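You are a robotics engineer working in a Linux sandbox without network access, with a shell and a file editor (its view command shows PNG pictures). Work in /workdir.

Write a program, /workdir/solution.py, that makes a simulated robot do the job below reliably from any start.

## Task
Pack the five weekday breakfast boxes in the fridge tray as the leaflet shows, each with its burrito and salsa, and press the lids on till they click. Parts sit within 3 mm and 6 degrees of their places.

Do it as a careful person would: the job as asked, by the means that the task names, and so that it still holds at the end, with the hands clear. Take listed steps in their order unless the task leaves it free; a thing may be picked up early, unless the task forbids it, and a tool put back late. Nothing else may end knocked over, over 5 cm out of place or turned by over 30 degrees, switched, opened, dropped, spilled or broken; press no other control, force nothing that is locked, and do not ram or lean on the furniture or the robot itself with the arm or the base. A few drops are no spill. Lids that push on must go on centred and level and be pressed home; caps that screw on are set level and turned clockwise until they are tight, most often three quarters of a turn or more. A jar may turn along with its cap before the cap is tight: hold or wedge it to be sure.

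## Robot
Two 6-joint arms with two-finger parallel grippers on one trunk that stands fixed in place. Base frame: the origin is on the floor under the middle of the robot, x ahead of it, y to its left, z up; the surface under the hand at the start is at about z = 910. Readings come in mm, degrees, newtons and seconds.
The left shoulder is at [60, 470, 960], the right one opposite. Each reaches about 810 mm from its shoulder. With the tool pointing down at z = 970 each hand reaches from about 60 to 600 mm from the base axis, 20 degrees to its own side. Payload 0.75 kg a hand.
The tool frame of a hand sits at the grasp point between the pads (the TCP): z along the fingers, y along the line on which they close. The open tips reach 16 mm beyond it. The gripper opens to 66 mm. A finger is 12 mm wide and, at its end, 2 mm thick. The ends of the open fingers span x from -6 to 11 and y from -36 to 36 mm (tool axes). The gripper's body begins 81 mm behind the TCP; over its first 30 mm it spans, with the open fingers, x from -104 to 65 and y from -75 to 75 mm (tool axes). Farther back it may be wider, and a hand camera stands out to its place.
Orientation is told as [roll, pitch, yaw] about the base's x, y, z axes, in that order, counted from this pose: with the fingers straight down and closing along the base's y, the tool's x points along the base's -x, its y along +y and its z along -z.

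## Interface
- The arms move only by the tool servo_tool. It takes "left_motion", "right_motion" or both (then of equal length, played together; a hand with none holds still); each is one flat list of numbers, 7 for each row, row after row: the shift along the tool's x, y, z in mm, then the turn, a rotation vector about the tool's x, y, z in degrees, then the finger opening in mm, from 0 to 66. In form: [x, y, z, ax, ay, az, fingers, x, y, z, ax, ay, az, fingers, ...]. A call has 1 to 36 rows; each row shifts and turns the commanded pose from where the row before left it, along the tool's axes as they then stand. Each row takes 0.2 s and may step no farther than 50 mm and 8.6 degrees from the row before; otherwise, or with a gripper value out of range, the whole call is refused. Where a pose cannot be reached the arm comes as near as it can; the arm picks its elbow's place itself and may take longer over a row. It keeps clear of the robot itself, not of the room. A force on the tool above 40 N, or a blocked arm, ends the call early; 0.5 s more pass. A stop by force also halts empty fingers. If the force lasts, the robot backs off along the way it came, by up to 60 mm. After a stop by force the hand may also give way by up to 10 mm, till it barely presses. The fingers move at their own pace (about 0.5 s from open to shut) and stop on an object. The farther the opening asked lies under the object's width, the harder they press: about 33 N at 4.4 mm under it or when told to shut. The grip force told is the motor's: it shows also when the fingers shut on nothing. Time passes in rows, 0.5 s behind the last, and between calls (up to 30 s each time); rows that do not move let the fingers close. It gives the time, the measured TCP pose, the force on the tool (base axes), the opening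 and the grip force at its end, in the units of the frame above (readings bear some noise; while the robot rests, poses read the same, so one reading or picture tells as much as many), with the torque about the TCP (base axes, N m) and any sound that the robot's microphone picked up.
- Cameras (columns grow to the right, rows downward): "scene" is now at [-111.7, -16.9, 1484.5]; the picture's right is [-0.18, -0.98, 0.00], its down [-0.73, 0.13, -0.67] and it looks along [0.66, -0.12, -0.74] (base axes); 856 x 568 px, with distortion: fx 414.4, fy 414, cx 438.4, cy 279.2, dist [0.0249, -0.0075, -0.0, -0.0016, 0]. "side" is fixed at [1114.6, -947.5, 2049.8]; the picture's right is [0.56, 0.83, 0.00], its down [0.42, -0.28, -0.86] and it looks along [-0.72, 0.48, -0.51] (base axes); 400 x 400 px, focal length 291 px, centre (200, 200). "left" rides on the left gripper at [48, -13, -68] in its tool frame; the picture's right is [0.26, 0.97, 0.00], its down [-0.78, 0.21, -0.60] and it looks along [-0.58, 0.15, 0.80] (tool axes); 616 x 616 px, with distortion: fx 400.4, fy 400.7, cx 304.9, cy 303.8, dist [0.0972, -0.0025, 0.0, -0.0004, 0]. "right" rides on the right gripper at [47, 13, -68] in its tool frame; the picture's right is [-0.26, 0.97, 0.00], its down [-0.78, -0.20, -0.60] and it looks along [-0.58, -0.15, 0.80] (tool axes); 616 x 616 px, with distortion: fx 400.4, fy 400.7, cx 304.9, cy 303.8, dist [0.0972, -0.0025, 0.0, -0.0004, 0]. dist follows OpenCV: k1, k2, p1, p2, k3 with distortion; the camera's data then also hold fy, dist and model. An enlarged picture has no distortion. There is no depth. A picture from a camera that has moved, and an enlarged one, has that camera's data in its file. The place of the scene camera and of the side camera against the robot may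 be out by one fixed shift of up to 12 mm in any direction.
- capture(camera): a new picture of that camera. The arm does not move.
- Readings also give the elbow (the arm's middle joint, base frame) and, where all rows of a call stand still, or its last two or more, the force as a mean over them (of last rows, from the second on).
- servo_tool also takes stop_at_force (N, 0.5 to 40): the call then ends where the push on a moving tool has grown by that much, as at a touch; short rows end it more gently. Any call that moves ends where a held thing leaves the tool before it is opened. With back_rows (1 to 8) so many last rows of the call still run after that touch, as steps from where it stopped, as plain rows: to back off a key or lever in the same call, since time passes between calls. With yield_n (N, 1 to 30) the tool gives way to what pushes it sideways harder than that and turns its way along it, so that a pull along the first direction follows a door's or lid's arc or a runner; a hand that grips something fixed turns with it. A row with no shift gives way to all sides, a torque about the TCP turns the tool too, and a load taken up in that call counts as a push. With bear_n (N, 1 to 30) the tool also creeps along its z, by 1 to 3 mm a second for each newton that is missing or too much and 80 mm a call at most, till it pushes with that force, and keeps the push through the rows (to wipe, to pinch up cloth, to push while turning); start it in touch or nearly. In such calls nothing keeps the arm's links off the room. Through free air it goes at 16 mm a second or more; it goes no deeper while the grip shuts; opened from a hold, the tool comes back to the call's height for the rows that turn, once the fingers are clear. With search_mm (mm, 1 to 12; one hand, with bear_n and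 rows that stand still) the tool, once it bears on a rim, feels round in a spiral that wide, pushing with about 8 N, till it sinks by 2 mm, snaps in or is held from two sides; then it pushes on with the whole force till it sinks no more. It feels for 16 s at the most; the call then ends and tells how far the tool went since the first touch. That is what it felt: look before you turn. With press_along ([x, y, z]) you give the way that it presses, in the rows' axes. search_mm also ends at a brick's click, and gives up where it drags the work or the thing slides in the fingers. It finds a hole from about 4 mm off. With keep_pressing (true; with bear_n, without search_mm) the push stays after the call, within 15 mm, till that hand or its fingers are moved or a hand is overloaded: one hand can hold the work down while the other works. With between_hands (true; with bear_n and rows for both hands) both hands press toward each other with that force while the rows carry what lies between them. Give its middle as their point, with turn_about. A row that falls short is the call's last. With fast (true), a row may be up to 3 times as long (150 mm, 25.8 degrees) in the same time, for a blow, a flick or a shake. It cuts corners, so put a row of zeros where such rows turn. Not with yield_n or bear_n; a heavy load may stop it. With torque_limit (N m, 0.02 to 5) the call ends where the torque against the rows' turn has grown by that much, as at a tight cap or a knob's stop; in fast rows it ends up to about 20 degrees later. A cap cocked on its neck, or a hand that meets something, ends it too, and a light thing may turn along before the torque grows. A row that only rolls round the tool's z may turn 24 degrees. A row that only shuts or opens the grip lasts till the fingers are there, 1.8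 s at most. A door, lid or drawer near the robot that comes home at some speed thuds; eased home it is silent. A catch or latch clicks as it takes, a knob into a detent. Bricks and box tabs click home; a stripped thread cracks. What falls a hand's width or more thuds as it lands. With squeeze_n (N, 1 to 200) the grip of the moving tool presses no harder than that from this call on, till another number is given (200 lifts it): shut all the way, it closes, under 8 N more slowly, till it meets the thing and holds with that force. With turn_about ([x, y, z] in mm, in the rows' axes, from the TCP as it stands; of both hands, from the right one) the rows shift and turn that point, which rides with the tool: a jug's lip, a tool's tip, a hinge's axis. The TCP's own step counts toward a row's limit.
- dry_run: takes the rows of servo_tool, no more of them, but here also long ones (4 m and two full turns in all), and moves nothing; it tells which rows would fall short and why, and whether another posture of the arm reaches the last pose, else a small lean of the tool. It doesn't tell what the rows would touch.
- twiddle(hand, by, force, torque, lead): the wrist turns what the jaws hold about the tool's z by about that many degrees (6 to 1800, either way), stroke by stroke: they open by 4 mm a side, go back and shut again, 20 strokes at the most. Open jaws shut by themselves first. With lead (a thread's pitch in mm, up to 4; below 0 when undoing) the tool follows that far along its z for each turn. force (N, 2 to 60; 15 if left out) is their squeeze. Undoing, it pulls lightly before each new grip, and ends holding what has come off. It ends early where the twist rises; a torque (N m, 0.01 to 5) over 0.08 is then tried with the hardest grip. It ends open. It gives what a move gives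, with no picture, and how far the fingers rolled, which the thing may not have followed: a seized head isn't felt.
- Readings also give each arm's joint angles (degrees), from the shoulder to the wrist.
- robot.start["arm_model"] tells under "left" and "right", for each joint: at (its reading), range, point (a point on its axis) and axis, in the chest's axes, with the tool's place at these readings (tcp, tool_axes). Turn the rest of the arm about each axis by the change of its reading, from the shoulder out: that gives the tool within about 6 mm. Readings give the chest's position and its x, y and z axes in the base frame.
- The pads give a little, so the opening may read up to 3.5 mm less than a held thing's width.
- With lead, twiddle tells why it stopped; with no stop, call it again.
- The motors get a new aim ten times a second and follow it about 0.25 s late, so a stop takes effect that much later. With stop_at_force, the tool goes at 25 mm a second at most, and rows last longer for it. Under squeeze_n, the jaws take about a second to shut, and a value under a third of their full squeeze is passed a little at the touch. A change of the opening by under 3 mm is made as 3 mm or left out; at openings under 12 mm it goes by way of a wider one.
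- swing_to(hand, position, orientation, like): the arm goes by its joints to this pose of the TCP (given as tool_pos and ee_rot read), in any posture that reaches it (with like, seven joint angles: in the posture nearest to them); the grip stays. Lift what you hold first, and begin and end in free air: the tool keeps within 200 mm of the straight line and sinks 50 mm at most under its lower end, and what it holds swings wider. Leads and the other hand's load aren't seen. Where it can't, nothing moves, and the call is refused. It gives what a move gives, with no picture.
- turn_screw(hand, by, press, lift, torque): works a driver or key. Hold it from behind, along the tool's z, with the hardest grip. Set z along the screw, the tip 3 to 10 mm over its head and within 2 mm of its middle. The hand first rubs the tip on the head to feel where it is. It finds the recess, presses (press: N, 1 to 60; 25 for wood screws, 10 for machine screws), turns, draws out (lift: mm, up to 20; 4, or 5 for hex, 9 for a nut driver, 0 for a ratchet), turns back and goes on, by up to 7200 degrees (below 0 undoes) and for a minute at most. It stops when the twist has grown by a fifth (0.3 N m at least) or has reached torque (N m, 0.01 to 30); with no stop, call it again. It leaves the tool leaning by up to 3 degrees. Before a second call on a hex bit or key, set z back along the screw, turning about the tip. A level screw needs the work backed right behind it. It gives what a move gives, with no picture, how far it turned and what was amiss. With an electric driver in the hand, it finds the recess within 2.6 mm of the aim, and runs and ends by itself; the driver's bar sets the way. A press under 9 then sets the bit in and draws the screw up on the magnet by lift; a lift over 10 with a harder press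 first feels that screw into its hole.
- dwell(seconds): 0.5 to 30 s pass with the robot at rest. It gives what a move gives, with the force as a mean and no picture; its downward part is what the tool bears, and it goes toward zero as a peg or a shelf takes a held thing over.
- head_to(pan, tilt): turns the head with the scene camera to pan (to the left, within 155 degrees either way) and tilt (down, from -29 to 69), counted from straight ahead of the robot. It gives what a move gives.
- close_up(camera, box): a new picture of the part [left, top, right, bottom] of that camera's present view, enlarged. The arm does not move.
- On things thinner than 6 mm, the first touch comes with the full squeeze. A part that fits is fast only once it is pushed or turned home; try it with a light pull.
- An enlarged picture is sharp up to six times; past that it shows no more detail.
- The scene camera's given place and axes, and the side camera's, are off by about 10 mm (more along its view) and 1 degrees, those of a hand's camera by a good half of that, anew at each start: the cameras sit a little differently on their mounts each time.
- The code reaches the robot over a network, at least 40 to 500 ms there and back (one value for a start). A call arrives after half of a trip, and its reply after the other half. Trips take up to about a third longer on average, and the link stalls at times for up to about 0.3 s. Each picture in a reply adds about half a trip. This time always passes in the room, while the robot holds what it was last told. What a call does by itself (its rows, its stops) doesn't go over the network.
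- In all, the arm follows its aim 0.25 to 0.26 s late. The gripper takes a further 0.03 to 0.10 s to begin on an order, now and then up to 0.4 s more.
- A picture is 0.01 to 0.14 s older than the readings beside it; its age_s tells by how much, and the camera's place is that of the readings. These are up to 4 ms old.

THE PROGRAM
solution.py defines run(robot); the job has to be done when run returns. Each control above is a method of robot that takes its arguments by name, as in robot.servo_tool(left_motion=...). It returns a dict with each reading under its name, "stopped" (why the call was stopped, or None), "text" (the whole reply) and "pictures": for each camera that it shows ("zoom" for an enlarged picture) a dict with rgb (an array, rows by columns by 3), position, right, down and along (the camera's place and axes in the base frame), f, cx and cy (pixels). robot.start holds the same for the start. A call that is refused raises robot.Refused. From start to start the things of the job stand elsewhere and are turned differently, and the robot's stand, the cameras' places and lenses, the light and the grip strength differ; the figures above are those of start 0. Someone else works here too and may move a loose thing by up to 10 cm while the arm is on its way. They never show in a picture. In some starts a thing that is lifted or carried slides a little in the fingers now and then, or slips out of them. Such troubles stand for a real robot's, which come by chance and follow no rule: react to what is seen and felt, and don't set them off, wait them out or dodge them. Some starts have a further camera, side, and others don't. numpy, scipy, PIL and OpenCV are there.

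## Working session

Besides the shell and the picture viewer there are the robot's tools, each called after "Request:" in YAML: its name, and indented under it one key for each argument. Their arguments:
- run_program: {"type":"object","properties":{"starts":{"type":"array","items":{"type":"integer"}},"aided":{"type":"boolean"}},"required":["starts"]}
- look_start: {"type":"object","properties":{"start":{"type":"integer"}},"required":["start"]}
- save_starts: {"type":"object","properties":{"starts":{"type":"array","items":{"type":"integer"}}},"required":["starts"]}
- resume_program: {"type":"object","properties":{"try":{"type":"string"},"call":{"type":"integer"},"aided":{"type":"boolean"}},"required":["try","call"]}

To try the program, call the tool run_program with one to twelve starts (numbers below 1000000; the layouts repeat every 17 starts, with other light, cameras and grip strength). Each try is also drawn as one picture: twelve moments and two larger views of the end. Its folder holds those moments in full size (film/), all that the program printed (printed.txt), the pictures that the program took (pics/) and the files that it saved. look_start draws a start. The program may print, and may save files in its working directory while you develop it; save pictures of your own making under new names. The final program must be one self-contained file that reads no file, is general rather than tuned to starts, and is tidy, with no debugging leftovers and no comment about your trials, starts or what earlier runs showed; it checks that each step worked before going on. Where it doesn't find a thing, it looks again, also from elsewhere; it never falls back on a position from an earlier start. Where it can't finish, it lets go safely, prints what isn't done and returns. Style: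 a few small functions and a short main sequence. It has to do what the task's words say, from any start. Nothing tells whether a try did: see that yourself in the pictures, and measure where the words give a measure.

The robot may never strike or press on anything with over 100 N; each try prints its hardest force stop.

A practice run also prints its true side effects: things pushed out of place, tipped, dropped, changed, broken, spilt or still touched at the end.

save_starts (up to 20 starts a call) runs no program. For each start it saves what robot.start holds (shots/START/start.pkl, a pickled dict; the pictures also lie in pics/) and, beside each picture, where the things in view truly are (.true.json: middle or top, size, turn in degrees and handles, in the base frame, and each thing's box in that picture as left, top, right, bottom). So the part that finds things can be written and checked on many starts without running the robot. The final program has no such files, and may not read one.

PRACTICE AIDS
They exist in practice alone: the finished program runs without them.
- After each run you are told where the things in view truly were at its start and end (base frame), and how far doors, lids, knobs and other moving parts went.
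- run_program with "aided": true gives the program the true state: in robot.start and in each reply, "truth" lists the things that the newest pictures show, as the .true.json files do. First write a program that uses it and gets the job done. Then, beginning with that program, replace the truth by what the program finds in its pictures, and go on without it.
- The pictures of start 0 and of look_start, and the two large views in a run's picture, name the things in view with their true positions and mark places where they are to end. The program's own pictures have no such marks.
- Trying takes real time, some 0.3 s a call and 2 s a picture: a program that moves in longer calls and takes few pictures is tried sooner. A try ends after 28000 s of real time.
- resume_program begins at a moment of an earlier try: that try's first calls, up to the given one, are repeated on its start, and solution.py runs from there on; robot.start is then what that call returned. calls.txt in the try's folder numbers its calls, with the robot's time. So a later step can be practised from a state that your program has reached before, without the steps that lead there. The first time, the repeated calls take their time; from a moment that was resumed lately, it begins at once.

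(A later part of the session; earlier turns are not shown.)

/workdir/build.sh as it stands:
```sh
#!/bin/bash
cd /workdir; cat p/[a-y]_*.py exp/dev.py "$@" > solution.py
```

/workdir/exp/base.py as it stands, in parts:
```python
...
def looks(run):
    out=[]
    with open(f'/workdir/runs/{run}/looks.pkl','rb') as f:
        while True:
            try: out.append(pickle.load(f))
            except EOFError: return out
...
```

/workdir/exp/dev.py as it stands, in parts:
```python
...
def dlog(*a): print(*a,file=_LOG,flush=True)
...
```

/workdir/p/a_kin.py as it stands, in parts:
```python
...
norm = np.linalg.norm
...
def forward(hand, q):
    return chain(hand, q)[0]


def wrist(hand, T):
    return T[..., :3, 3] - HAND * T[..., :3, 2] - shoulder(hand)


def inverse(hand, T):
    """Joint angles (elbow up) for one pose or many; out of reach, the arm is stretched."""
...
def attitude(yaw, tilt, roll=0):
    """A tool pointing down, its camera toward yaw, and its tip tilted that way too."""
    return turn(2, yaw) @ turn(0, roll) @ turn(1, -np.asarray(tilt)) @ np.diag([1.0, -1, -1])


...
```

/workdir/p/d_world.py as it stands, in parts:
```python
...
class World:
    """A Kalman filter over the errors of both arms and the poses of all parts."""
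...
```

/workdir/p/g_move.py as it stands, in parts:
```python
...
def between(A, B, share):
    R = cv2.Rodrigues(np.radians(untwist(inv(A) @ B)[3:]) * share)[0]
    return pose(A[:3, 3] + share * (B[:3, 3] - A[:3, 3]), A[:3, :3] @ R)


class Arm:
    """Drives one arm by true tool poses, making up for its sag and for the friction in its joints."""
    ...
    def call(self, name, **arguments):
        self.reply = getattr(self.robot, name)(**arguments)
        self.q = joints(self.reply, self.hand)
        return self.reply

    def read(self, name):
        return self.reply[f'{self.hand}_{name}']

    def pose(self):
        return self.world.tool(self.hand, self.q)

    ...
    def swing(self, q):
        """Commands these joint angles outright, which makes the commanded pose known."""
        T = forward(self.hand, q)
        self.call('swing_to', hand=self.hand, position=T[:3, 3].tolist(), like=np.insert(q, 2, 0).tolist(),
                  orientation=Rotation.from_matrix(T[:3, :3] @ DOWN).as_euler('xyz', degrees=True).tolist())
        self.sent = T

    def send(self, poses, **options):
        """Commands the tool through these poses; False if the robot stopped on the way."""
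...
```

```bash
cd /workdir; cat p/f_plan.py p/g_move.py p/h_job.py
```

```text
# ---------------------------------------------------------------- planning grasps

TIP = np.array([2.5, 0, 16.2])            # the middle between the fingertips, in the tool's frame
REACH = 602.5                             # from the shoulder to the wrist, just short of a straight arm
LOWEST, HIGHEST = np.array([-170, -98, 10, -168, 14, -172]), np.array([170, 64, 165, 168, 121, 172])
OPEN = 66.0
STROKE = {'box': 20, 'burrito': 34, 'cup': 34, 'lid': 26}      # how far a part goes straight down
WIDTH = {'box': 57, 'burrito': 41, 'cup': 42.5, 'lid': 57.5}   # between the fingers
SYMMETRY = {'box': [0], 'burrito': [0, 180], 'cup': range(0, 360, 10), 'lid': [0, 180]}
BODY = np.array([(x, y, z) for x in (-35, 35) for y in range(-75, 76, 25) for z in (-81, -110)]
                + [(x, y, z) for x, z in ((65, -62), (65, -85), (45, -55), (-65, -100), (-83, -97), (-101, -94),
                                          (-110, -117)) for y in (-24, 0, 24)]
                + [(x, y, z) for x in (-38, 38) for y in (-35, 35) for z in (-150, -200, -240)], float)


@cache
def hand_points(opening):
    """Points on the hand, and the clearance that each should keep."""
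    fingers = [(x, s * (opening / 2 + y), TIP[2] - d) for d in (0, 3, 6, 9, 12, 16, 20, 25, 32, 42, 56, 75)
               for x in (-2.3 - .36 * d, 7.4 + .2 * d) for y in (.1 * d, 2.3 + .43 * min(d, 50)) for s in (1, -1)]
    points = np.vstack([fingers, BODY])
    return points, np.minimum(.05 * (TIP[2] - points[:, 2]), 5)


def distance(kind, points):
    """How far points in a part's frame lie outside the part."""
    length, width, height = SIZE[kind]
    x, y, z = np.moveaxis(points, -1, 0)
    side = np.hypot(x, y) - width if kind == 'cup' else np.maximum(abs(x) - length, abs(y) - width)
    if kind != 'box':
        return np.maximum(side, z - height)
    wall = np.maximum(abs(side + 1 + .09 * (height - z).clip(0)) - 1, z - height)
    divider = np.maximum(np.maximum(abs(x - DIVIDER) - 1.5, z - 28), side)
    return np.minimum(np.minimum(wall, divider), np.maximum(side, z - 3))


def leaflet_span(world):
    """Between which y of the tray's frame the leaflet can stand, given the parts beside it."""
    right, left = -260, 260
    for part in world.standing():
        points = apply(inv(world.pose(world.tray)) @ world.pose(part), hull_points(part.kind))
        for y in points[points[:, 0] > 115, 1]:
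            right, left = (right, min(left, y - 8)) if y > 0 else (max(right, y + 8), left)
    return right, left


def room_distance(world, points):
    """How far points keep from the counter, the wall, and the leaflet that leans behind the tray."""
    tray = pose([545, 0, TABLE]) if world.tray.base is None else world.pose(world.tray)
    x, y, z = np.moveaxis(apply(inv(tray), points), -1, 0)
    leaflet = np.maximum(np.maximum((108 + .3 * z - x) * .95, z - 320),
                         np.maximum(y - world.leaflet[1], world.leaflet[0] - y))
    return np.minimum(np.minimum(leaflet, z), COUNTER[1] - points[..., 0])


def clearance(world, points, skip=()):
    """The distance of each point from the nearest thing in the room."""
    least = room_distance(world, points)
    for part in world.standing():
        T = world.pose(part)
        near = (points[..., 2] < T[2, 3] + 70) & (abs(points[..., :2] - T[:2, 3]).max(-1) < max(SIZE[part.kind]) + 50)
        if part not in skip and near.any():
            least[near] = np.minimum(least[near], distance(part.kind, apply(inv(T), points[near])))
    return least


def hull_points(kind):
    """Points round the underside of a part."""
    length, width, _ = SIZE[kind]
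    return np.array([(x, y, 0) for x in np.linspace(-length, length, 9) for y in (-width, 0, width)])


class Grasp:
    """A way to hold a part: T is the tool's pose in the part's frame."""

    def __init__(self, hand, x, y, lowest, yaw, tilt, width, cost):
        R = attitude(yaw, tilt)
        self.T = pose([x, y, lowest + 4.85 * abs(R[2, 0])] - R @ TIP, R)
        self.hand, self.width = hand, width
        self.opening = min(width + (18 if width < 10 else 14), OPEN)
        self.cost = cost + (8 - tilt / 10 if tilt < 0 else (abs(tilt - 30) / 20) ** 2)


@cache
def grasps(kind):
    tilts = (-28, -15, 0, 10, 20, 28, 35, 41, 46, 51, 55)
    spots = {'box': [(x, 0, 18, yaw, WIDTH[kind], (x / 60) ** 2) for x in range(-60, 61, 15) for yaw in (0, 180)]
             + [(x, y * np.sign(yaw), 20, yaw, 3, 5) for x in (-81, DIVIDER, 81) for y in (0, 10) for yaw in (90, -90)],
             'burrito': [(x, 0, 25, 0, WIDTH[kind], (x / 12) ** 2) for x in (-22, -15, -8, 0, 8)],
             'cup': [(0, 0, 31.5, 0, WIDTH[kind], 0)],
             'lid': [(x, 0, 13, skew, WIDTH[kind], (x / 50) ** 2 + abs(skew))
                     for x in range(-60, 61, 15) for skew in (0, -4, 4)]}[kind]
    options = [Grasp(hand, x, y, z, yaw, tilt, width, cost)
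               for hand in SIDE for x, y, z, yaw, width, cost in spots for tilt in tilts]
    return [grasp for grasp in options if distance(kind, apply(grasp.T, hand_points(grasp.opening)[0])).min() > .9]


def strain(world, hand, tools, stroke):
    """What it costs an arm to bring its tool straight down to these poses; infinite if it can't."""
    q = world.aim(hand, tools)
    w = world.wrist(hand, tools)
    spare = REACH - norm(w + [0, 0, stroke], axis=-1)
    play = np.minimum(q - LOWEST, HIGHEST - q).min(-1)
    able = (spare > 0) & (play > 0) & (norm(w[..., :2], axis=-1) > 190)
    return np.where(able, 3 * np.exp(-abs(spare) / 8) + 2 * np.exp(-abs(play) / 3), np.inf)


class Spot:
    """A place for a part, with the cost of each grasp there. picking: the fingers open wide there."""

    def __init__(self, world, part, T, options, picking, cost=0):
        self.world, self.part, self.T, self.options, self.picking = world, part, T, options, picking
        self.variants = T @ pose([0, 0, 0], turn(2, np.array(SYMMETRY[part.kind])))
        self.tools = self.variants[:, None] @ np.array([grasp.T for grasp in options])
        self.costs, self.checked = np.full(self.tools.shape[:2], float(cost)), False
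        for hand in SIDE:
            own = np.array([grasp.hand == hand for grasp in options])
            self.costs[:, own] += strain(world, hand, self.tools[:, own], STROKE[part.kind])

    def check(self):
        """Adds the cost of coming near other things."""
        openings = np.array([grasp.opening if self.picking else grasp.width + 3 for grasp in self.options])
        for opening in set(openings):
            which = np.isfinite(self.costs) & (openings == opening)
            points, margin = hand_points(opening)
            slack = (clearance(self.world, apply(self.tools[which], points), [self.part]) - margin).min(1)
            self.costs[which] += np.where(slack > -1, 2 * np.exp(-slack.clip(-1) / 2), np.inf)
        self.checked = True
        return self

    def tool(self, index):
        return self.tools[self.costs[:, index].argmin(), index]


def is_free(world, part, T, room=10):
    points = apply(T, hull_points(part.kind) + [0, 0, room + 1])
    others = [world.tray] if T[2, 3] > TABLE + 1 else []
    inside = points[:, 0].min() > COUNTER[0] + 8 and abs(points[:, 1]).max() < 530
    flat = [distance(other.kind, apply(inv(world.pose(other)), points) * [1, 1, 0]).min()
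            for other in world.standing() if other is not part and other not in others]
    return inside and min(flat + [room_distance(world, points).min()]) > room


def stages(world, part):
    """Free places where a part can be set down for a new grasp: on the counter, a box also on the tray."""
    step = {'box': 30, 'burrito': 30, 'cup': 360, 'lid': 15}[part.kind]
    yaws = range(0, 360 if part.kind == 'box' else 180, step)
    side = np.sign(world.pose(part)[1, 3]) if part.hand is None else SIDE[part.hand]
    places = [(x, y) for x in (310, 350, 385) for y in range(-120, 121, 40)]
    places += [(x, side * y) for x in (360, 440, 520, 600) for y in (280, 360, 440)]
    poses = [pose([x, y, TABLE], turn(2, yaw)) for x, y in places for yaw in yaws]
    if part.kind == 'box':
        poses += [world.pose(world.tray) @ pose([x, y, 15], turn(2, s * yaw))
                  for yaw, rows in ((90, (-40, -10)), (60, (-10,)), (120, (-10,))) for s in (1, -1)
                  for x in rows for y in np.arange(-3, 4) * PITCH / 2 if yaw == 90 or y % PITCH == 0]
    return [T for T in poses if is_free(world, part, T)]


def plan(world, part, goal, legs=3):
    """The cheapest way to the goal in up to so many carries: its cost, first grasp and first two spots."""
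    options = grasps(part.kind)
    fees = np.array([grasp.cost for grasp in options]) + 10
    start = Spot(world, part, world.pose(part), options, True).check()
    end = Spot(world, part, goal, options, False).check()
    held, final = start.costs.min(0) + fees, end.costs.min(0)
    if np.isinf(held.min() + final.min()):
        return np.inf, None, None, None
    direct = held + final
    if direct.min() < 22 or legs == 1:
        return direct.min(), options[direct.argmin()], start, end
    spots = [Spot(world, part, T, options, True) for T in stages(world, part)]
    while True:
        table = np.array([spot.costs.min(0) for spot in spots] + [final + np.inf])
        best, reached, trail = (direct.min(), [direct.argmin()], []), held, []
        for _ in range(legs - 1):
            came_by = (reached + table).argmin(1)
            onward = (reached + table).min(1)[:, None] + table + fees
            trail.append((onward.argmin(0), came_by))
            reached = onward.min(0)
            if (reached + final).min() < best[0]:
                best = ((reached + final).min(), [(reached + final).argmin()], [])
                for left_from, grasp_before in reversed(trail):
                    best[2].insert(0, spots[left_from[best[1][0]]])
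                    best[1].insert(0, grasp_before[left_from[best[1][0]]])
        unchecked = [spot for spot in best[2] if not spot.checked]
        if not unchecked:
            return best[0], options[best[1][0]], start, (best[2] + [end])[0]
        for spot in unchecked:
            spot.check()


def goal_pose(world, kind, day):
    """Where a part of this kind belongs on this day: a box in its pocket, the rest in or on that box."""
    if kind == 'box':
        return world.pose(world.tray) @ pose([8.6, (2 - day) * PITCH, 3])
    box, = [part for part in world.parts if part.kind == 'box' and part.day == day]
    return world.pose(box) @ pose({'burrito': [24.5, 0, 2.5], 'cup': [-55.5, 0, 2.5], 'lid': [0, 0, 24]}[kind])


# ---------------------------------------------------------------- moving an arm

GIVE = np.array([.2, .15, .09, .3, .3, .3])          # how far each joint yields, in degrees per N m
FRICTION = np.array([.17, .2, .2, .3, .25, .3])      # how far each trails its command, unloaded
SAFE = TABLE + 72                                    # nothing on the counter stands as high as this


def torques(hand, q, push):
    """The joints' load from the arm's weight, and from pushing on something with the tool."""
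    T, axes, points = chain(hand, q)
    elbow, centre, z = points[2], points[3], T[:3, 2]
    masses = [(.8, .3 * points[1] + .7 * elbow, 2), (.73, .35 * elbow + .65 * centre, 3), (.12, centre + 50 * z, 5),
              (.85, centre + 115 * z - 12 * T[:3, 0], 6)]
    loads = [(at, [0, 0, -9.81 * mass], count) for mass, at, count in masses] + [(T[:3, 3], -np.asarray(push), 6)]
    return sum((axes * np.cross(at - points, force)).sum(1) * (np.arange(6) < count) for at, force, count in loads) / 1e3


def eased(count):
    return (1 - np.cos(np.pi * np.arange(1, count + 1) / count)) / 2


def between(A, B, share):
    R = cv2.Rodrigues(np.radians(untwist(inv(A) @ B)[3:]) * share)[0]
    return pose(A[:3, 3] + share * (B[:3, 3] - A[:3, 3]), A[:3, :3] @ R)


class Arm:
    """Drives one arm by true tool poses, making up for its sag and for the friction in its joints."""

    def __init__(self, robot, world, hand):
        self.robot, self.world, self.hand = robot, world, hand
        self.reply, self.q = robot.start, joints(robot.start, hand)
        self.sent = None                  # the commanded pose; None while it is not known
        self.opening = OPEN
        self.sense = np.ones(6, int)      # which way each joint moved last
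        self.trim = np.zeros((6, 2))      # the lag that the model misses, for each joint and sense

    def call(self, name, **arguments):
        self.reply = getattr(self.robot, name)(**arguments)
        self.q = joints(self.reply, self.hand)
        return self.reply

    def read(self, name):
        return self.reply[f'{self.hand}_{name}']

    def pose(self):
        return self.world.tool(self.hand, self.q)

    def load(self):
        return next((part for part in self.world.known() if part.hand == self.hand), None)

    def lag(self, q, push=(0, 0, 0)):
        load = torques(self.hand, q, push)
        return GIVE * load - self.sense * (FRICTION + .075 * abs(load)) + self.trim[range(6), (self.sense + 1) // 2]

    def swing(self, q):
        """Commands these joint angles outright, which makes the commanded pose known."""
        T = forward(self.hand, q)
        self.call('swing_to', hand=self.hand, position=T[:3, 3].tolist(), like=np.insert(q, 2, 0).tolist(),
                  orientation=Rotation.from_matrix(T[:3, :3] @ DOWN).as_euler('xyz', degrees=True).tolist())
        self.sent = T

    def send(self, poses, **options):
        """Commands the tool through these poses; False if the robot stopped on the way."""
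        rows = []
        for T in poses:
            step = untwist(inv(self.sent) @ T)
            count = int(max(norm(step[:3]) / 48, norm(step[3:]) / 8.3)) + 1
            way = [self.sent] + [between(self.sent, T, k / count) for k in range(1, count + 1)]
            rows += [[*untwist(inv(A) @ B), self.opening] for A, B in zip(way, way[1:])]
            self.sent = T
        for chunk in np.array_split(rows, (len(rows) + 35) // 36):
            if self.call('servo_tool', **{self.hand + '_motion': chunk.ravel().tolist()}, **options)['stopped']:
                self.sent = None
                return False
        return True

    def follow(self, path, push=(0, 0, 0), free=True):
        """Moves through joint readings; in free air it also learns how the joints trail."""
        if self.sent is None:
            self.swing(self.q - self.lag(self.q))
        poses, last, moved = [], self.q.copy(), np.zeros(6, bool)
        for q in path:
            moving = abs(q - last) > .02
            self.sense[moving], last[moving] = np.sign(q - last)[moving], q[moving]
            moved |= moving
            poses.append(forward(self.hand, q - self.lag(q, push)))
        if not self.send(poses):
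            return False
        if free:
            self.trim[range(6), (self.sense + 1) // 2] += moved * (self.q - path[-1]).clip(-.4, .4)
        return True

    def settle(self, T, tolerance=.5):
        """Corrects the last error, judged at the tool and a part's length from it."""
        probes = np.array([TIP, TIP + [60, 0, 0], TIP - [60, 0, 0]])
        for _ in range(4):
            if norm(apply(self.pose(), probes) - apply(T, probes), axis=1).max() < tolerance:
                break
            goal = self.world.aim(self.hand, T)
            if not self.follow([np.where(abs(goal - self.q) > [.02, .025, .04, .1, .08, .12], goal, self.q)]):
                return False
        return True

    def within_reach(self, T):
        """The pose, drawn level toward the shoulder if it lies too far."""
        w = self.world.wrist(self.hand, T)
        room = np.sqrt(max((REACH + .5) ** 2 - w[2] ** 2, 0))
        return pose([*(w[:2] * min(room / norm(w[:2]) - 1, 0)), 0]) @ T

    def straight(self, A, B, step):
        count = int(max(norm(B[:3, 3] - A[:3, 3]), 4 * norm(untwist(inv(A) @ B)[3:])) / step * 1.5) + 1
        return [self.within_reach(between(A, B, share)) for share in eased(count)]

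    def glide(self, T, step=12, **options):
        """A straight move, of up to step mm in each fifth of a second."""
        return self.follow(self.world.aim(self.hand, np.array(self.straight(self.pose(), T, step))), **options)

    def points(self):
        """Points on the hand and on what it holds, in the tool's frame."""
        part, points = self.load(), hand_points(OPEN)[0]
        return np.vstack([points, apply(self.world.pose(part), hull_points(part.kind))]) if part else points

    def above(self, T):
        """The pose, lifted until the hand and its load pass over everything."""
        return self.within_reach(raised(T, max(SAFE - apply(T, self.points())[:, 2].min(), 0)))

    def arcs(self, A, B):
        """Ways from A to B round the shoulder, the plainest first."""
        ends = []
        for T in (A, B):
            w = wrist(self.hand, T)
            angles = Rotation.from_matrix(T[:3, :3] @ np.diag([1, -1, -1])).as_euler('ZXY', degrees=True)
            ends.append(np.r_[np.degrees(np.arctan2(w[1], w[0])), norm(w[:2]), w[2], angles])
        start, change = ends[0], ends[1] - ends[0]
        short = wrap(change[3])
        for draw, level in ((0, 0), (50, 0), (0, .7), (100, .5), (170, .8), (100, 1.3)):
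            for change[3] in (short, short - 360 * np.sign(short)):
                share = eased(int(max(norm(A[:3, 3] - B[:3, 3]) / 28, abs(change[3]) / 5.5, draw / 10, 4)) + 1)
                azimuth, radius, z, yaw, roll, pitch = (start + share[:, None] * change).T
                bulge = np.sin(np.pi * share)
                R = attitude(yaw, -pitch * (1 - level * bulge), roll)
                w = turn(2, azimuth)[:, :, 0] * (radius - draw * bulge)[:, None] + z[:, None] * [0, 0, 1]
                yield np.array([self.above(T) for T in pose(shoulder(self.hand) + w + HAND * R[:, :, 2], R)])

    def travel(self, T):
        """Goes up, over everything and down to T."""
        here = self.pose()
        A, B, points = self.above(here), self.above(T), self.points()
        needed = min(room_distance(self.world, apply(np.array([A, B]), points)).min() - 2, 12)
        for arc in self.arcs(A, B):
            q = self.world.aim(self.hand, np.array([A, *arc]))
            if ((q > LOWEST - 2.5) & (q < HIGHEST + 2.5)).all() and abs(np.diff(q, axis=0)).max() < 35 \
                    and room_distance(self.world, apply(arc, points)).min() > needed:
                break
        else:
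            q = np.linspace(*self.world.aim(self.hand, np.array([A, B])), 30)
            arc = [self.above(self.world.tool(self.hand, angles)) for angles in q]
        way = self.straight(here, A, 22) + list(arc) + self.straight(B, T, 22) + [self.within_reach(T)]
        return self.follow(self.world.aim(self.hand, np.array(way)))

    def fingers(self, opening, **options):
        self.opening = opening
        if self.sent is None:
            self.swing(self.q - self.lag(self.q))
        self.send([self.sent], **options)

    def look(self):
        return observe(self.world, View(self.robot.capture(camera=self.hand), self.reply, self.hand))


# ---------------------------------------------------------------- looking round

# Where each camera goes to look down on the counter: x, y on the hand's own side, z, yaw and tilt.
SURVEY = [(480, 70, 1190, -20, 40), (330, 40, 1200, -35, 30), (320, 280, 1250, -10, 30), (500, 330, 1270, 10, 38),
          (640, 380, 1260, 15, 49), (520, 520, 1270, 30, 38), (330, 500, 1250, 35, 28), (650, 480, 1190, -25, 54),
          (450, 430, 1220, -60, 30), (530, 240, 1240, -50, 40), (360, 150, 1200, -80, 28), (300, 380, 1200, -50, 25)]


def vantage(hand, x, y, z, yaw, tilt):
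    """The tool's pose that puts its camera at x, y, z."""
    R = attitude(yaw, tilt)
    return pose([x, y, z] - R @ MOUNT[hand][:3, 3], R)


def look_from(arm, x, y, z, yaw, tilt):
    s = SIDE[arm.hand]
    arm.opening = OPEN
    arm.travel(vantage(arm.hand, x, s * y, z, s * yaw, tilt))
    return arm.look()


def park(arm):
    q = arm.world.aim(arm.hand, arm.pose())
    arm.travel(vantage(arm.hand, 380, SIDE[arm.hand] * 440, 1230, np.sign(q[5]) * SIDE[arm.hand] * 30, 25))
```

```bash
cd /workdir; cat exp/dev.py exp/base.py exp/e4.py exp/fake.py exp/plan_sim.py
```

```text
import pickle as _pk, time as _tm
_LOG=open('log.txt','w'); _N=[0]; _T0=_tm.time()
def dlog(*a): print(*a,file=_LOG,flush=True)
np.set_printoptions(precision=2,suppress=True,linewidth=200)
def snapshot(w): return dict(x=w.x.copy(),P=w.P.astype(np.float32),parts=[(p.base,p.hand,p.day) for p in w.parts],last_q=dict(w.last_q),leaflet=w.leaflet)
_call=Arm.call
def _dcall(self,name,**a):
    r=_call(self,name,**a); _N[0]+=1
    extra=[l for l in r['text'].split('\n') if not l.startswith(('t:','left','right','chest','head'))]
    if r.get('stopped') or (extra and name!='capture'): dlog('   !',_N[0],name,r.get('stopped'),extra)
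    return r
Arm.call=_dcall
_look=Arm.look
def _dlook(self,*a,**k):
    t=_tm.process_time(); f=_look(self,*a,**k)
    dlog('  look',_N[0],self.hand[0],'t=%.0f cpu=%.1f'%(self.reply['t'],_tm.process_time()-t),' '.join('%s%s:%.2f/%d'%(p.hue[0],p.kind[:3],x.match,x.seen) for p,x in f.items())); return f
Arm.look=_dlook
_View=View
class View(_View):
    def __init__(self,shot,reply,hand):
        _View.__init__(self,shot,reply,hand); _N[0]+=1; p=self.lens
        pic=dict(p); pic['rgb']=cv2.imencode('.png',p['rgb'])[1]
        C=pose(p['position'],np.array([p['right'],p['down'],p['along']]).T); self.creep=untwist(inv(MOUNT[hand])@inv(forward(hand,self.q))@C)
        with open('looks.pkl','ab') as f: _pk.dump(dict(n=_N[0],hand=hand,pic=pic,reply=reply,truth=shot.get('truth'),creep=self.creep,world=snapshot(_W[0])),f)
_W=[None]; _winit=World.__init__
def _dinit(self): _winit(self); _W[0]=self
World.__init__=_dinit
def perr(arm,T):
    A=arm.pose(); return np.r_[apply(A,TIP[None])[0]-apply(T,TIP[None])[0],untwist(inv(T)@A)[3:]]
_settle=Arm.settle
def _dsettle(self,T,*a,**k):
    e=perr(self,T); n=_N[0]; r=_settle(self,T,*a,**k); dlog('   settle',_N[0],e,'->',perr(self,T),_N[0]-n,'d=%.0f'%norm(self.world.wrist(self.hand,T))); return r
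Arm.settle=_dsettle
def show(w):
    for p in w.parts: dlog(' ',p,'?' if p.base is None else '%.1f %.1f %.1f %.1f'%(*w.pose(p)[:3,3],heading(w.pose(p))),p.hand or '',p.day)
import glob,pickle,time,sys,json
for f in sorted(glob.glob('/workdir/p/[a-y]_*.py')): exec(compile(open(f).read(),f,'exec'))
np.set_printoptions(precision=2,suppress=True,linewidth=200)
def save(name,im): cv2.imwrite('/workdir/v/'+name+'.png',np.ascontiguousarray(im[:,:,::-1]))
def tile(ims,n):
    h=max(i.shape[0] for i in ims); w=max(i.shape[1] for i in ims)
    ims=[cv2.copyMakeBorder(i,0,h-i.shape[0],0,w-i.shape[1],0) for i in ims]
    while len(ims)%n: ims.append(ims[0]*0)
    return np.vstack([np.hstack(ims[i:i+n]) for i in range(0,len(ims),n)])
def small(im,s): return cv2.resize(im,(s,s),interpolation=cv2.INTER_AREA)
def dots(im,uv,col,r=1.3):
    for u in uv:
        if abs(u).max()<2000: cv2.circle(im,(int(round(u[0]*8)),int(round(u[1]*8))),int(r*8),col,-1,cv2.LINE_AA,3)
def drawfit(im,view,fit,r=1.3):
    if not hasattr(fit,'good'): return
    uv=view.project(apply(fit.T,fit.edges[:,:3])); dots(im,uv[fit.good],(0,255,255),r); dots(im,uv[~fit.good],(255,0,255),r)
def views007(st):
    L=pickle.load(open(f'/workdir/runs/007_start{st}/log.pkl','rb'))
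    return [View({'pictures':{d['hand']:d['pic']}},d['r'],d['hand']) for d in L],L

def looks(run):
    out=[]
    with open(f'/workdir/runs/{run}/looks.pkl','rb') as f:
        while True:
            try: out.append(pickle.load(f))
            except EOFError: return out
def restore(s):
    W=World(); W.x=s['x'].copy(); W.P=s['P'].astype(float); W.last_q=dict(s['last_q']); W.leaflet=s['leaflet']
    for p,(b,h,d) in zip(W.parts,s['parts']): p.base,p.hand,p.day=b,h,d
    return W
def mkview(d):
    pic=dict(d['pic']); pic['rgb']=cv2.imdecode(pic['rgb'],1); return View({'pictures':{d['hand']:pic}},d['reply'],d['hand'])
def run(robot):
    world=World(); arms={h:Arm(robot,world,h) for h in SIDE}
    for arm in arms.values():
        T=vantage(arm.hand,380,SIDE[arm.hand]*440,1230,SIDE[arm.hand]*30,25); arm.swing(inverse(arm.hand,T)); arm.look()
    for arm in arms.values():
        for v in SURVEY:
            look_from(arm,*v); s=SIDE[arm.hand]
            dlog('    missing',[str(p) for p in world.parts if p.base is None], arm.q)
            if v in SURVEY[:7]: arm.settle(arm.within_reach(vantage(arm.hand,v[0],s*v[1],v[2],s*v[3],v[4])))
        dlog(arm.trim.T); park(arm)
    show(world); _pk.dump(snapshot(world),open('world.pkl','wb')); print(_tm.time()-_T0)
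# kinematic stand-in for the robot, to catch errors in motion code
class Fake:
    class Refused(Exception): pass
    def __init__(s,st=0):
        s.start=pickle.load(open(f'/workdir/shots/{st}/start.pkl','rb')); s.T={h:forward(h,joints(s.start,h)) for h in SIDE}; s.t=0; s.op={h:66. for h in SIDE}; s.trace=[]
    def reply(s):
        r=dict(t=s.t,stopped=None,text='',pictures={})
        for h in SIDE:
            q=inverse(h,s.T[h]); T=forward(h,q); r[h+'_joint angles']=np.insert(q,2,0); r[h+'_tool_pos']=T[:3,3]; r[h+'_opening']=s.op[h]; r[h+'_grip_force']=0
            r[h+'_ee_rot']=Rotation.from_matrix(T[:3,:3]@DOWN).as_euler('xyz',degrees=True)
        return r
    def swing_to(s,hand,position,orientation,like): s.T[hand]=pose(position,Rotation.from_euler('xyz',orientation,degrees=True).as_matrix()@DOWN); s.t+=2; return s.reply()
    def servo_tool(s,left_motion=None,right_motion=None,**k):
        h='left' if left_motion else 'right'; rows=np.reshape(left_motion or right_motion,(-1,7)); assert len(rows)<=36
        for r in rows:
            assert norm(r[:3])<=50 and norm(r[3:6])<=8.6; q0=inverse(h,s.T[h]); s.T[h]=s.T[h]@twist(r[:6]); s.op[h]=r[6]; q=inverse(h,s.T[h])
            if abs(q-q0).max()>25 or abs(q[5])>175 or norm(wrist(h,s.T[h]))>605.5: print('  bad row',h,q0,q)
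            s.trace.append((h,s.T[h]))
        s.t+=.2*len(rows)+.6; return s.reply()
exec(open('/workdir/exp/base.py').read())
def layout(st,rng=None):
    th=[]
    for s in (st,st+17,st+34,st+51,st+68):
        for f in glob.glob(f'/workdir/shots/{s}/pics/*.true.json'):
            tj=json.load(open(f)); th+=tj if isinstance(tj,list) else tj['things']
    U=[]; W=World()
    for t in th:
        if all(norm(np.subtract(t['centre'],u['centre']))>38 for u in U): U.append(t)
    P=lambda t:pose([*t['centre'][:2],910],turn(2,t['yaw']+90))
    W.put(W.tray,P([t for t in U if 'tray' in t['name']][0]),resting(1,1))
    def fill(kind,hues,ts):
        for h,t in zip(hues,ts): W.put([p for p in W.parts if p.kind==kind and p.hue==h and p.base is None][0],t,resting(1,1))
    fill('box',['green','red','blue','orange','yellow'],[P(t) for t in sorted([t for t in U if 'box' in t['name']],key=lambda t:t['centre'][0])])
    b=[t for t in U if 'burr' in t['name']]; fill('burrito',[t['name'].split('-')[0] for t in b],[P(t) for t in b])
    fill('cup',['red','green','red','red','green'],[P(t) for t in sorted([t for t in U if 'cup' in t['name']],key=lambda t:-t['centre'][1])])
    W.leaflet=leaflet_span(W); return W
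def desc(g,T):
    t=np.degrees(np.arctan2(np.hypot(*g.T[:2,2]),-g.T[2,2]))*np.sign(g.T[2,0]+1e-9); tip=apply(g.T,TIP[None])[0]
    return f"{g.hand[0].upper()}{'p' if g.width<10 else ''}{tip[0]:.0f}/{t:.0f}"
def simulate(W,kinds):
    out=[]
    for kind in kinds:
        for _ in range(5):
            best=(np.inf,)
            for day in range(4,-1,-1):
                if any(p.kind==kind and p.day==day for p in W.parts): continue
                for p in W.known():
                    if p.kind==kind and p.hue==LEAFLET[kind][day] and p.day is None:
                        c=plan(W,p,goal_pose(W,kind,day))[0]
                        if c<best[0]: best=(c,p,day)
                if best[0]<np.inf: break
            if best[0]==np.inf: out.append('STUCK '+kind); return out
            c,p,day=best; s=f'{DAYS[day][:2]}[{c:.0f}]'
            for leg in range(4):
                G=goal_pose(W,kind,day); c,g,a,b=plan(W,p,G); s+=' '+desc(g,b.T); W.put(p,b.T,resting(1,1))
                if b.T is G: break
                s+=f'>({b.T[0,3]:.0f},{b.T[1,3]:.0f},{heading(b.T):.0f})'
            p.day=day; out.append(s)
        out.append('\n   ')
    return out
if __name__=='__main__':
  for st in map(int,sys.argv[1:]):
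    t=time.time(); W=layout(st); print(st,round(W.tray.base[1,3]),' '.join(simulate(W,['box','burrito','cup'])),round(time.time()-t),flush=True)
```

View /workdir/start0/pics/000_scene.png

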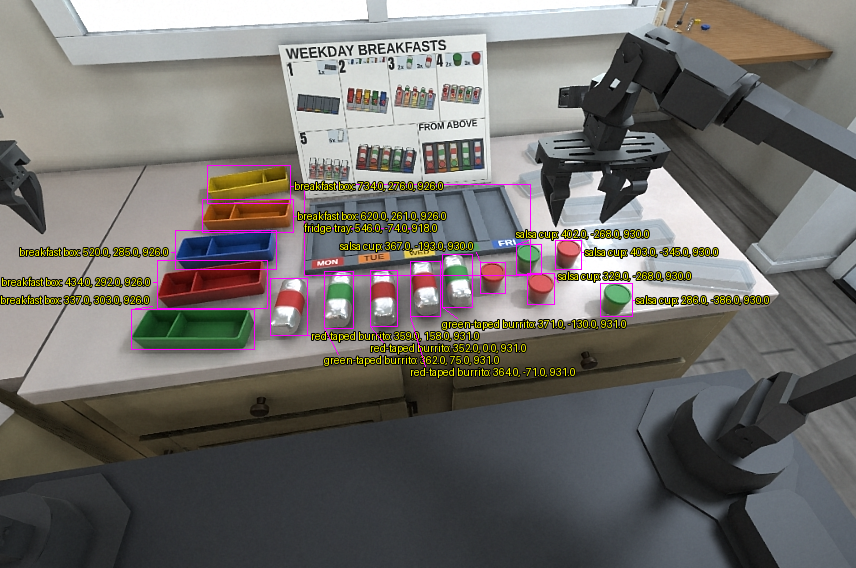

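```bash
cd /workdir; cat runs/009_start17/log.txt | cut -c1-220 | head -90; cat > exp/t6.py <<'E'
exec(open('/workdir/exp/base.py').read())
for d in looks('009_start17'): print(d['n'],d['hand'],d['creep'],d['reply']['t'])
E
python3 exp/t6.py; head -60 runs/009_start17/calls.txt | cut -c1-200
```

```text
  look 2 l t=3 cpu=6.6 
  look 4 r t=12 cpu=5.5 
  look 6 l t=22 cpu=4.9 
    missing ['red box', 'orange box', 'yellow box', 'green box', 'blue box', 'green burrito', 'green cup', 'red cup', 'clear lid', 'clear lid', 'clear lid'] [  50.91   25.25   53.55  -21.73   65.61 -146.66]
   settle 10 [-3.52 -0.84  6.11 -0.62 -0.22 -3.55] -> [-0.37 -0.35  3.61 -0.31  0.44 -0.27] 4 d=564
  look 12 l t=34 cpu=2.1 gtra:1.00/54 rbur:0.97/64 gbur:1.00/53 rbur:0.97/64
    missing ['red box', 'orange box', 'yellow box', 'green box', 'blue box', 'green cup', 'red cup', 'clear lid', 'clear lid', 'clear lid'] [  64.98   12.47   68.55  -16.5    72.21 -152.16]
   settle 16 [-2.97 -5.78 -1.91 -1.85 -0.2   2.53] -> [ 1.28  1.32 -1.41  0.47 -0.11 -0.18] 4 d=532
  look 18 l t=43 cpu=2.5 gtra:1.00/62 rbur:0.97/34 gbur:1.00/66 rbur:1.00/66
    missing ['orange box', 'yellow box', 'blue box', 'green cup', 'red cup', 'clear lid', 'clear lid', 'clear lid'] [  49.68  -20.83   96.22  -22.27   81.01 -141.18]
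   settle 22 [ 3.1   3.25 -1.43  0.05  0.22 -0.49] -> [-1.4  -0.31 -0.7  -0.16  0.23  0.04] 4 d=449
  look 24 l t=52 cpu=2.5 gtra:1.00/39 rbox:1.00/116 gbox:1.00/103 gbur:1.00/36 rbur:1.00/66 clid:0.67/96
    missing ['blue box', 'green cup', 'red cup', 'clear lid', 'clear lid', 'clear lid'] [  28.61    4.29   68.43  -26.42   77.18 -142.99]
   settle 27 [-1.24  2.41  0.    0.27 -0.18 -0.03] -> [ 0.1   0.07  0.07 -0.01  0.12 -0.25] 3 d=532
  look 29 l t=61 cpu=1.2 obox:1.00/106 ybox:1.00/76 clid:1.00/45
    missing ['blue box', 'green cup', 'red cup', 'clear lid', 'clear lid', 'clear lid'] [  17.28   30.25   35.55  -28.05   71.71 -150.  ]
   settle 33 [-1.61  0.96  2.91  0.11 -0.08  0.08] -> [-0.03  0.09 -1.22 -0.02 -0.04 -0.54] 4 d=592
  look 35 l t=69 cpu=1.3 rbox:0.83/69 ybox:1.00/22 gbox:1.00/25 clid:0.95/63
    missing ['blue box', 'green cup', 'red cup', 'clear lid', 'clear lid', 'clear lid'] [   3.62    3.45   69.55  -23.71   74.42 -147.58]
   settle 39 [-0.03 -0.57  1.11 -0.36  0.29  0.29] -> [-0.29 -0.33  0.17  0.13  0.18  0.28] 4 d=529
  look 41 l t=77 cpu=1.2 rbox:0.91/22 gbox:1.00/83
    missing ['blue box', 'green cup', 'red cup', 'clear lid', 'clear lid', 'clear lid'] [  12.6   -27.35   99.94  -23.69   87.79 -135.41]
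   settle 45 [ 3.57 -1.7   0.59  0.08  0.05 -0.3 ] -> [ 0.08  1.66 -0.64  0.21 -0.07 -0.22] 4 d=431
  look 48 l t=98 cpu=0.9 ybox:0.99/95
    missing ['blue box', 'green cup', 'red cup', 'clear lid', 'clear lid', 'clear lid'] [ -6.69  22.15  65.45  30.96  48.28 135.45]
  look 50 l t=102 cpu=2.1 rbox:0.99/87 gbox:1.00/84 rbur:1.00/20
    missing ['blue box', 'green cup', 'red cup', 'clear lid', 'clear lid', 'clear lid'] [ -7.99  -5.05  86.15  24.27  87.2  113.23]
  look 52 l t=108 cpu=1.5 gtra:1.00/207 rbox:0.99/106 obox:0.98/57 ybox:1.00/41 gbox:1.00/60 rbur:1.00/29 clid:0.67/96
    missing ['blue box', 'green cup', 'red cup', 'clear lid', 'clear lid', 'clear lid'] [ 21.39  11.25  65.85  15.89  67.91 149.41]
  look 54 l t=112 cpu=1.2 gtra:1.00/38 rbox:0.98/46 gbox:1.00/106 rbur:0.96/24 gbur:0.97/64 rbur:1.00/60
    missing ['blue box', 'green cup', 'red cup', 'clear lid', 'clear lid', 'clear lid'] [ 39.4   -1.95  86.25  15.41  74.67 137.58]
  look 56 l t=117 cpu=1.4 gbox:1.00/80
    missing ['blue box', 'green cup', 'red cup', 'clear lid', 'clear lid', 'clear lid'] [  7.83 -35.35 114.13  13.26  82.33 137.35]
[[-0.53  0.07 -0.63 -0.    0.04 -0.44]
 [-0.28  0.21  0.17 -0.1   0.11  0.  ]]
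  look 60 r t=137 cpu=1.5 gtra:0.99/260 obox:1.00/24 rbur:0.98/64 gbur:0.96/25 gbur:0.94/64 rbur:0.97/60
    missing ['blue box', 'green cup', 'red cup', 'clear lid', 'clear lid', 'clear lid'] [  50.73   25.37   55.15  -21.91   66.91 -147.39]
   settle 64 [-1.87  0.61 -6.31  0.65 -0.38 -0.97] -> [ 0.78 -1.34 -5.11 -0.36 -0.72 -0.26] 4 d=566
  look 66 r t=145 cpu=1.3 gtra:1.00/68 rbur:1.00/64 gbur:1.00/64 rbur:1.00/66 rbur:0.95/40
    missing ['blue box', 'green cup', 'red cup', 'clear lid', 'clear lid', 'clear lid'] [  65.29   12.55   67.65  -16.95   76.22 -148.94]
   settle 70 [-0.31 -0.4  -0.22 -0.18 -0.48 -0.49] -> [-0.14 -0.13  2.41  0.16  0.2   0.28] 4 d=534
  look 72 r t=154 cpu=1.7 gtra:1.00/135 rbur:1.00/35 gbur:1.00/66 rbur:1.00/51 rcup:1.00/48 rcup:1.00/48 clid:0.96/28
    missing ['blue box', 'clear lid', 'clear lid', 'clear lid'] [  50.68  -20.95   96.14  -21.09   83.54 -139.99]
   settle 74 [-1.22  0.65 -0.87  0.04  0.14 -0.04] -> [-0.26  0.05 -0.17 -0.09 -0.06  0.07] 2 d=450
  look 76 r t=161 cpu=2.1 gtra:1.00/184 gbur:1.00/66 rbur:1.00/36 rcup:1.00/48 rcup:0.92/48 gcup:0.86/29 gcup:1.00/48 rcup:1.00/48
    missing ['blue box', 'clear lid', 'clear lid'] [  28.19    4.16   68.25  -24.69   78.97 -142.38]
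   settle 77 [-0.75 -0.78  1.76  0.36  0.07  0.13] -> [ 0.21  0.02 -0.08 -0.14 -0.13 -0.15] 1 d=534
  look 79 r t=167 cpu=1.6 gtra:0.80/60 clid:1.00/69
    missing ['blue box', 'clear lid'] [  16.68   29.85   36.45  -26.76   73.05 -148.95]
   settle 83 [-1.19 -2.98  1.    0.03  0.02  0.22] -> [ 1.37  1.54 -8.56 -0.07 -0.34 -0.22] 4 d=593
  look 85 r t=175 cpu=1.4 gtra:1.00/52 rcup:1.00/48 clid:1.00/78 clid:1.00/61 clid:0.98/96
    missing ['blue box'] [   3.72    3.97   68.35  -22.91   77.29 -146.77]
   settle 89 [ 2.23  0.02  4.06  0.1   0.49 -0.24] -> [1.43 1.64 4.32 0.4  0.71 0.57] 4 d=530
  look 91 r t=184 cpu=1.6 rcup:1.00/31 gcup:1.00/48 clid:1.00/96 clid:0.81/79
    missing ['blue box'] [  11.97  -28.24  101.15  -22.19   89.37 -135.3 ]
   settle 95 [ 0.54 -1.68 -2.08  0.06  0.19 -0.02] -> [ 0.13  0.18 -1.17 -0.11 -0.2  -0.17] 4 d=432
  look 98 r t=204 cpu=0.5 clid:1.00/96 clid:0.94/68 clid:1.00/46
    missing ['blue box'] [ -6.37  21.96  65.31  32.16  50.64 136.55]
  look 100 r t=208 cpu=1.1 gtra:1.00/35 rcup:1.00/48 rcup:1.00/48 gcup:0.98/48 rcup:1.00/37 clid:0.85/73 clid:1.00/45
    missing ['blue box'] [ -7.2   -5.04  86.64  25.78  88.98 114.31]
  look 102 r t=212 cpu=1.3 gtra:1.00/358 rcup:1.00/48 rcup:0.94/48 gcup:1.00/48 rcup:0.94/48
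    missing ['blue box'] [ 21.    11.45  65.45  17.38  70.18 149.15]
  look 104 r t=217 cpu=1.3 gtra:1.00/59 rbur:1.00/32 gbur:1.00/62 rbur:1.00/64 rcup:1.00/22 rcup:1.00/48 gcup:1.00/31 gcup:0.95/20 rcup:1.00/48
    missing ['blue box'] [ 39.61  -1.95  85.95  16.46  76.89 137.82]
  look 106 r t=222 cpu=1.1 rcup:0.90/21 rcup:1.00/36 gcup:1.00/48 clid:1.00/29
    missing ['blue box'] [  7.75 -34.82 113.24  14.58  85.57 138.65]
[[-0.37  0.02 -0.35  0.03  0.17 -0.25]
 [ 0.    0.19  0.33  0.35 -0.06 -0.39]]
  grey tray 550.3 -70.9 909.8 0.3  None
  red box 435.5 294.6 910.5 -87.4  None
  orange box 622.5 263.8 910.0 -93.0  None
  yellow box 737.0 279.8 909.9 99.0  None
  green box 338.1 304.4 909.9 -98.7  None
  blue box ?  None
  red burrito 355.6 2.4 910.1 -1.8  None
  green burrito 364.7 76.6 909.9 -4.7  None
  red burrito 361.6 159.3 909.9 -7.1  None
  green burrito 375.4 -128.8 910.1 -0.9  None
  red burrito 367.4 -69.8 909.7 -179.4  None
  red cup 408.8 -343.3 909.9 -1.2  None
  red cup 333.9 -266.5 909.9 -1.3  None
  green cup 291.6 -384.8 909.9 0.5  None
  green cup 407.0 -266.7 910.1 0.0  None
  red cup 371.2 -191.2 910.0 -0.0  None
  clear lid 521.2 284.8 910.6 89.7  None
  clear lid 445.5 -481.4 910.2 90.4  None
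  clear lid 659.1 -407.6 909.9 102.9  None
  clear lid 780.9 -463.8 910.1 100.4  None
  clear lid 537.1 -460.7 909.9 87.8  None
2 left [-0.61 -0.51  0.23  0.   -0.   -0.11] 2.6
4 right [ 0.17  0.16 -0.16 -0.03  0.04 -0.04] 12.5
6 left [-0.59 -0.11  0.64 -0.08 -0.04 -0.05] 22.5
12 left [-0.85  0.25  0.37 -0.06  0.01 -0.1 ] 33.9
18 left [-0.46 -0.13  0.65 -0.04  0.02 -0.08] 43.0
24 left [-0.75 -0.28  0.18 -0.02 -0.   -0.08] 52.5
29 left [-0.59 -0.12  0.81 -0.08 -0.03 -0.11] 60.8
35 left [-0.46 -0.4   0.71 -0.04 -0.04 -0.06] 68.8
41 left [-0.43 -0.09  0.42 -0.01  0.03 -0.03] 77.0
48 left [-0.29  0.07  0.39 -0.05 -0.02 -0.07] 97.7
50 left [-0.14  0.35  0.65 -0.05  0.07 -0.05] 102.1
52 left [-0.37  0.61  0.15 -0.05 -0.   -0.07] 107.6
54 left [-0.2   0.44  0.2  -0.04 -0.04 -0.07] 112.1
56 left [-0.22  0.19  0.75 -0.08  0.04 -0.07] 116.8
60 right [-0.05  0.05 -0.33 -0.08 -0.02 -0.06] 137.0
66 right [ 0.09  0.32 -0.66  0.   -0.06 -0.05] 145.3
72 right [ 0.6  -0.23 -0.42 -0.06 -0.03 -0.03] 154.1
76 right [ 0.01 -0.42 -0.35 -0.06  0.01  0.01] 160.9
79 right [ 0.2  -0.21 -0.27 -0.09 -0.    0.04] 166.7
85 right [-0.05 -0.05  0.34 -0.15  0.03 -0.01] 175.3
91 right [ 0.21 -0.19 -0.17 -0.06  0.03  0.01] 183.7
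98 right [-0.16 -0.18 -0.71  0.03 -0.07 -0.02] 204.0
100 right [-0.05  0.29 -0.13 -0.05 -0.   -0.03] 208.0
102 right [-0.1  -0.17 -0.49  0.   -0.07 -0.03] 212.4
104 right [-0.04  0.28 -0.01 -0.1   0.02 -0.06] 216.9
106 right [-0.01 -0.03 -0.13 -0.07 -0.04 -0.02] 221.6
1 2.6 s swing_to
2 2.8 s capture
3 12.5 s swing_to
4 12.8 s capture
5 22.5 s servo_tool
6 22.7 s capture
7 28.6 s servo_tool
8 29.5 s servo_tool
9 30.4 s servo_tool
10 31.4 s servo_tool
11 33.9 s servo_tool
12 34.1 s capture
13 37.2 s servo_tool
14 38.1 s servo_tool
15 39.0 s servo_tool
16 39.9 s servo_tool
17 43.0 s servo_tool
18 43.2 s capture
19 46.8 s servo_tool
20 47.7 s servo_tool
21 48.6 s servo_tool
22 49.5 s servo_tool
23 52.5 s servo_tool
24 52.7 s capture
25 56.2 s servo_tool
26 57.1 s servo_tool
27 58.2 s servo_tool
28 60.8 s servo_tool
29 61.0 s capture
30 63.2 s servo_tool
31 64.2 s servo_tool
32 65.1 s servo_tool
33 66.1 s servo_tool
34 68.8 s servo_tool
35 69.0 s capture
36 71.3 s servo_tool
37 72.3 s servo_tool
38 73.2 s servo_tool
39 74.1 s servo_tool
40 77.0 s servo_tool
41 77.3 s capture
42 79.5 s servo_tool
43 80.5 s servo_tool
44 81.4 s servo_tool
45 82.5 s servo_tool
46 90.2 s servo_tool
47 97.7 s servo_tool
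48 97.9 s capture
49 102.1 s servo_tool
50 102.3 s capture
51 107.6 s servo_tool
52 107.8 s capture
53 112.1 s servo_tool
54 112.3 s capture
55 116.8 s servo_tool
56 117.0 s capture
57 125.8 s servo_tool
58 132.8 s servo_tool
59 137.0 s servo_tool
60 137.2 s capture
```

```bash
cd /workdir; cat exp/e2.py | head -80; cat exp/stiff.py
```

```text
def run(robot):
    log=[]; t0=time.time()
    def shot(tag,h,r,cam=None,box=None):
        cam=cam or h
        c=robot.close_up(camera=cam,box=box) if box else robot.capture(camera=cam)
        log.append(dict(tag=tag,hand=h,r=r,pic=c['pictures']['zoom' if box else cam],truth=c.get('truth')))
    for h in SIDE: swing(robot,h,tool([350,470*SIDE[h],1150]))
    # fingers
    for h,p in (('left',[380,600,1000]),('right',[450,-520,1040])):
        swing(robot,h,tool(p,0,0))
        for op in (66,56,44,30,15,0):
            r=servo(robot,h,[0,0,0,0,0,0,op]*3); shot('finger',h,r)
            if op in (66,0): shot('fingerzoom',h,r,box=[130,60,500,430])
        servo(robot,h,[0,0,0,0,0,66*0,66]*3)
        swing(robot,h,tool([350,470*SIDE[h],1150]))
    # gripper shape
    h='right'; sc=robot.start['pictures']['scene']; p=np.array([300,0,1180.])
    v=p-sc['position']; v/=np.linalg.norm(v); z=np.cross([0,0,1],v); z/=np.linalg.norm(z)
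    for a in (-90,0,90):
        R=np.array([v,np.cross(z,v),z]).T@rz(np.radians(a+180*0))
        r=swing(robot,h,pose(R,p))
        if r is None: continue
        c=p-70*z-sc['position']; u=sc['cx']+sc['f']*(c@sc['right'])/(c@sc['along']); w=sc['cy']+sc['f']*(c@sc['down'])/(c@sc['along'])
        shot('grip',h,r,'scene',[int(u-150),int(w-100),int(u+150),int(w+100)])
    swing(robot,h,tool([350,-470,1150]))
    # parts
    for h,cam,yaw,tilt in (('left',[317,350,1080],-30,36),('left',[317,350,1080],-30,15),('left',[421,309,1120],-30,36),('left',[354,160,1090],-40,36),('left',[420,160,1070],-40,0),
                   ('right',[402,-342,1060],20,36),('right',[450,-342,1060],20,5),('right',[340,-480,1100],-15,36),('right',[450,-480,1100],-15,36),('right',[520,-480,1100],-15,10),('right',[600,-480,1100],15,50),('right',[480,-240,1080],20,36),('right',[600,-240,1080],20,45)):
        r=swing(robot,h,camtool(h,cam,yaw,tilt))
        if r is None: continue
        shot('part',h,r); shot('partzoom',h,r,box=[158,120,458,420])
    swing(robot,'left',tool([350,470,1150]))
    # fine steps
    h='right'; T=tool([480,-100,1020],0,30,True); swing(robot,h,T)
    steps=[]
    for ax in range(3):
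        for d in [1]*4+[-2]*6+[4]*3+[-4]:
            d=d*(2 if ax==2 else 1)
            T2=T.copy(); T2[ax,3]+=d
            r=servo(robot,h,rows_between([T,T2],66)); T=T2
            steps.append((T,r))
    pickle.dump((log,steps),open('log.pkl','wb'))
    print('total',time.time()-t0)
__name__='x'
exec(open('/workdir/exp/arm.py').read())
D=pickle.load(open('exp/cams.pkl','rb'))
for st in (2,3,8):
  for h in SIDE:
    S=[d for d in D if d['st']==st and d['h']==h]; E=[];G=[];TAU=[];Q=[]
    for d in S:
        q=(joints(d['r'],h)+ik(h,read_pose(d['r'],h)))/2; T,ax,pts=fk(h,q,True)
        F=np.array(d['r'][h+'_ft_force']); M=np.array(d['r'][h+'_moment'])
        TAU.append([a@(np.cross((T[:3,3]-p)/1000,F)+M) for a,p in zip(ax,pts)]); E.append(q-ik(h,d['cmd'])); G.append(grav(h,q)); Q.append(q)
    E,G,TAU,Q=map(np.array,(E,G,TAU,Q)); out=[]
    for j in range(6):
        A=np.c_[TAU[:,j],G[:,j]] if j else TAU[:,:1]; c=np.linalg.lstsq(A,E[:,j],rcond=None)[0]
        out.append(f'{c.round(2)} sd{np.std(E[:,j]-A@c):.2f} t{np.percentile(np.abs(TAU[:,j]),80):.2f}')
    print(st,h,' | '.join(out))
print(G.mean(0))
```

```bash
cd /workdir; cat > exp/e5.py <<'E'
def run(robot):
    world=World(); arm=Arm(robot,world,'right'); rng=np.random.default_rng(1); D=[]
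    for k,(p,yaw,tilt) in enumerate([((420,-300,1010),10,30),((545,-60,1010),20,42),((360,20,1010),30,35)]):
        T=pose(p,attitude(yaw,tilt)); q=inverse('right',T); dlog(q,norm(wrist('right',T)))
        arm.swing(q); D.append((k,'swing',q.copy(),arm.reply))
        sg=np.ones(6)
        for i in range(44):
            sg=np.where(rng.random(6)<.25,-sg,sg)
            q=q+sg*rng.choice([0,.03,.06,.12,.25,.5,1],6)
            n=1 if i<30 else 4
            A=arm.sent; B=forward('right',q)
            arm.send([between(A,B,(j+1)/n) for j in range(n)]); D.append((k,'step',q.copy(),arm.reply))
            if i%3==0: arm.call('dwell',seconds=.8); D.append((k,'dwell',q.copy(),arm.reply))
    _pk.dump(D,open('steps.pkl','wb'))
E
./build.sh exp/e5.py
```

```text
(no output)
```

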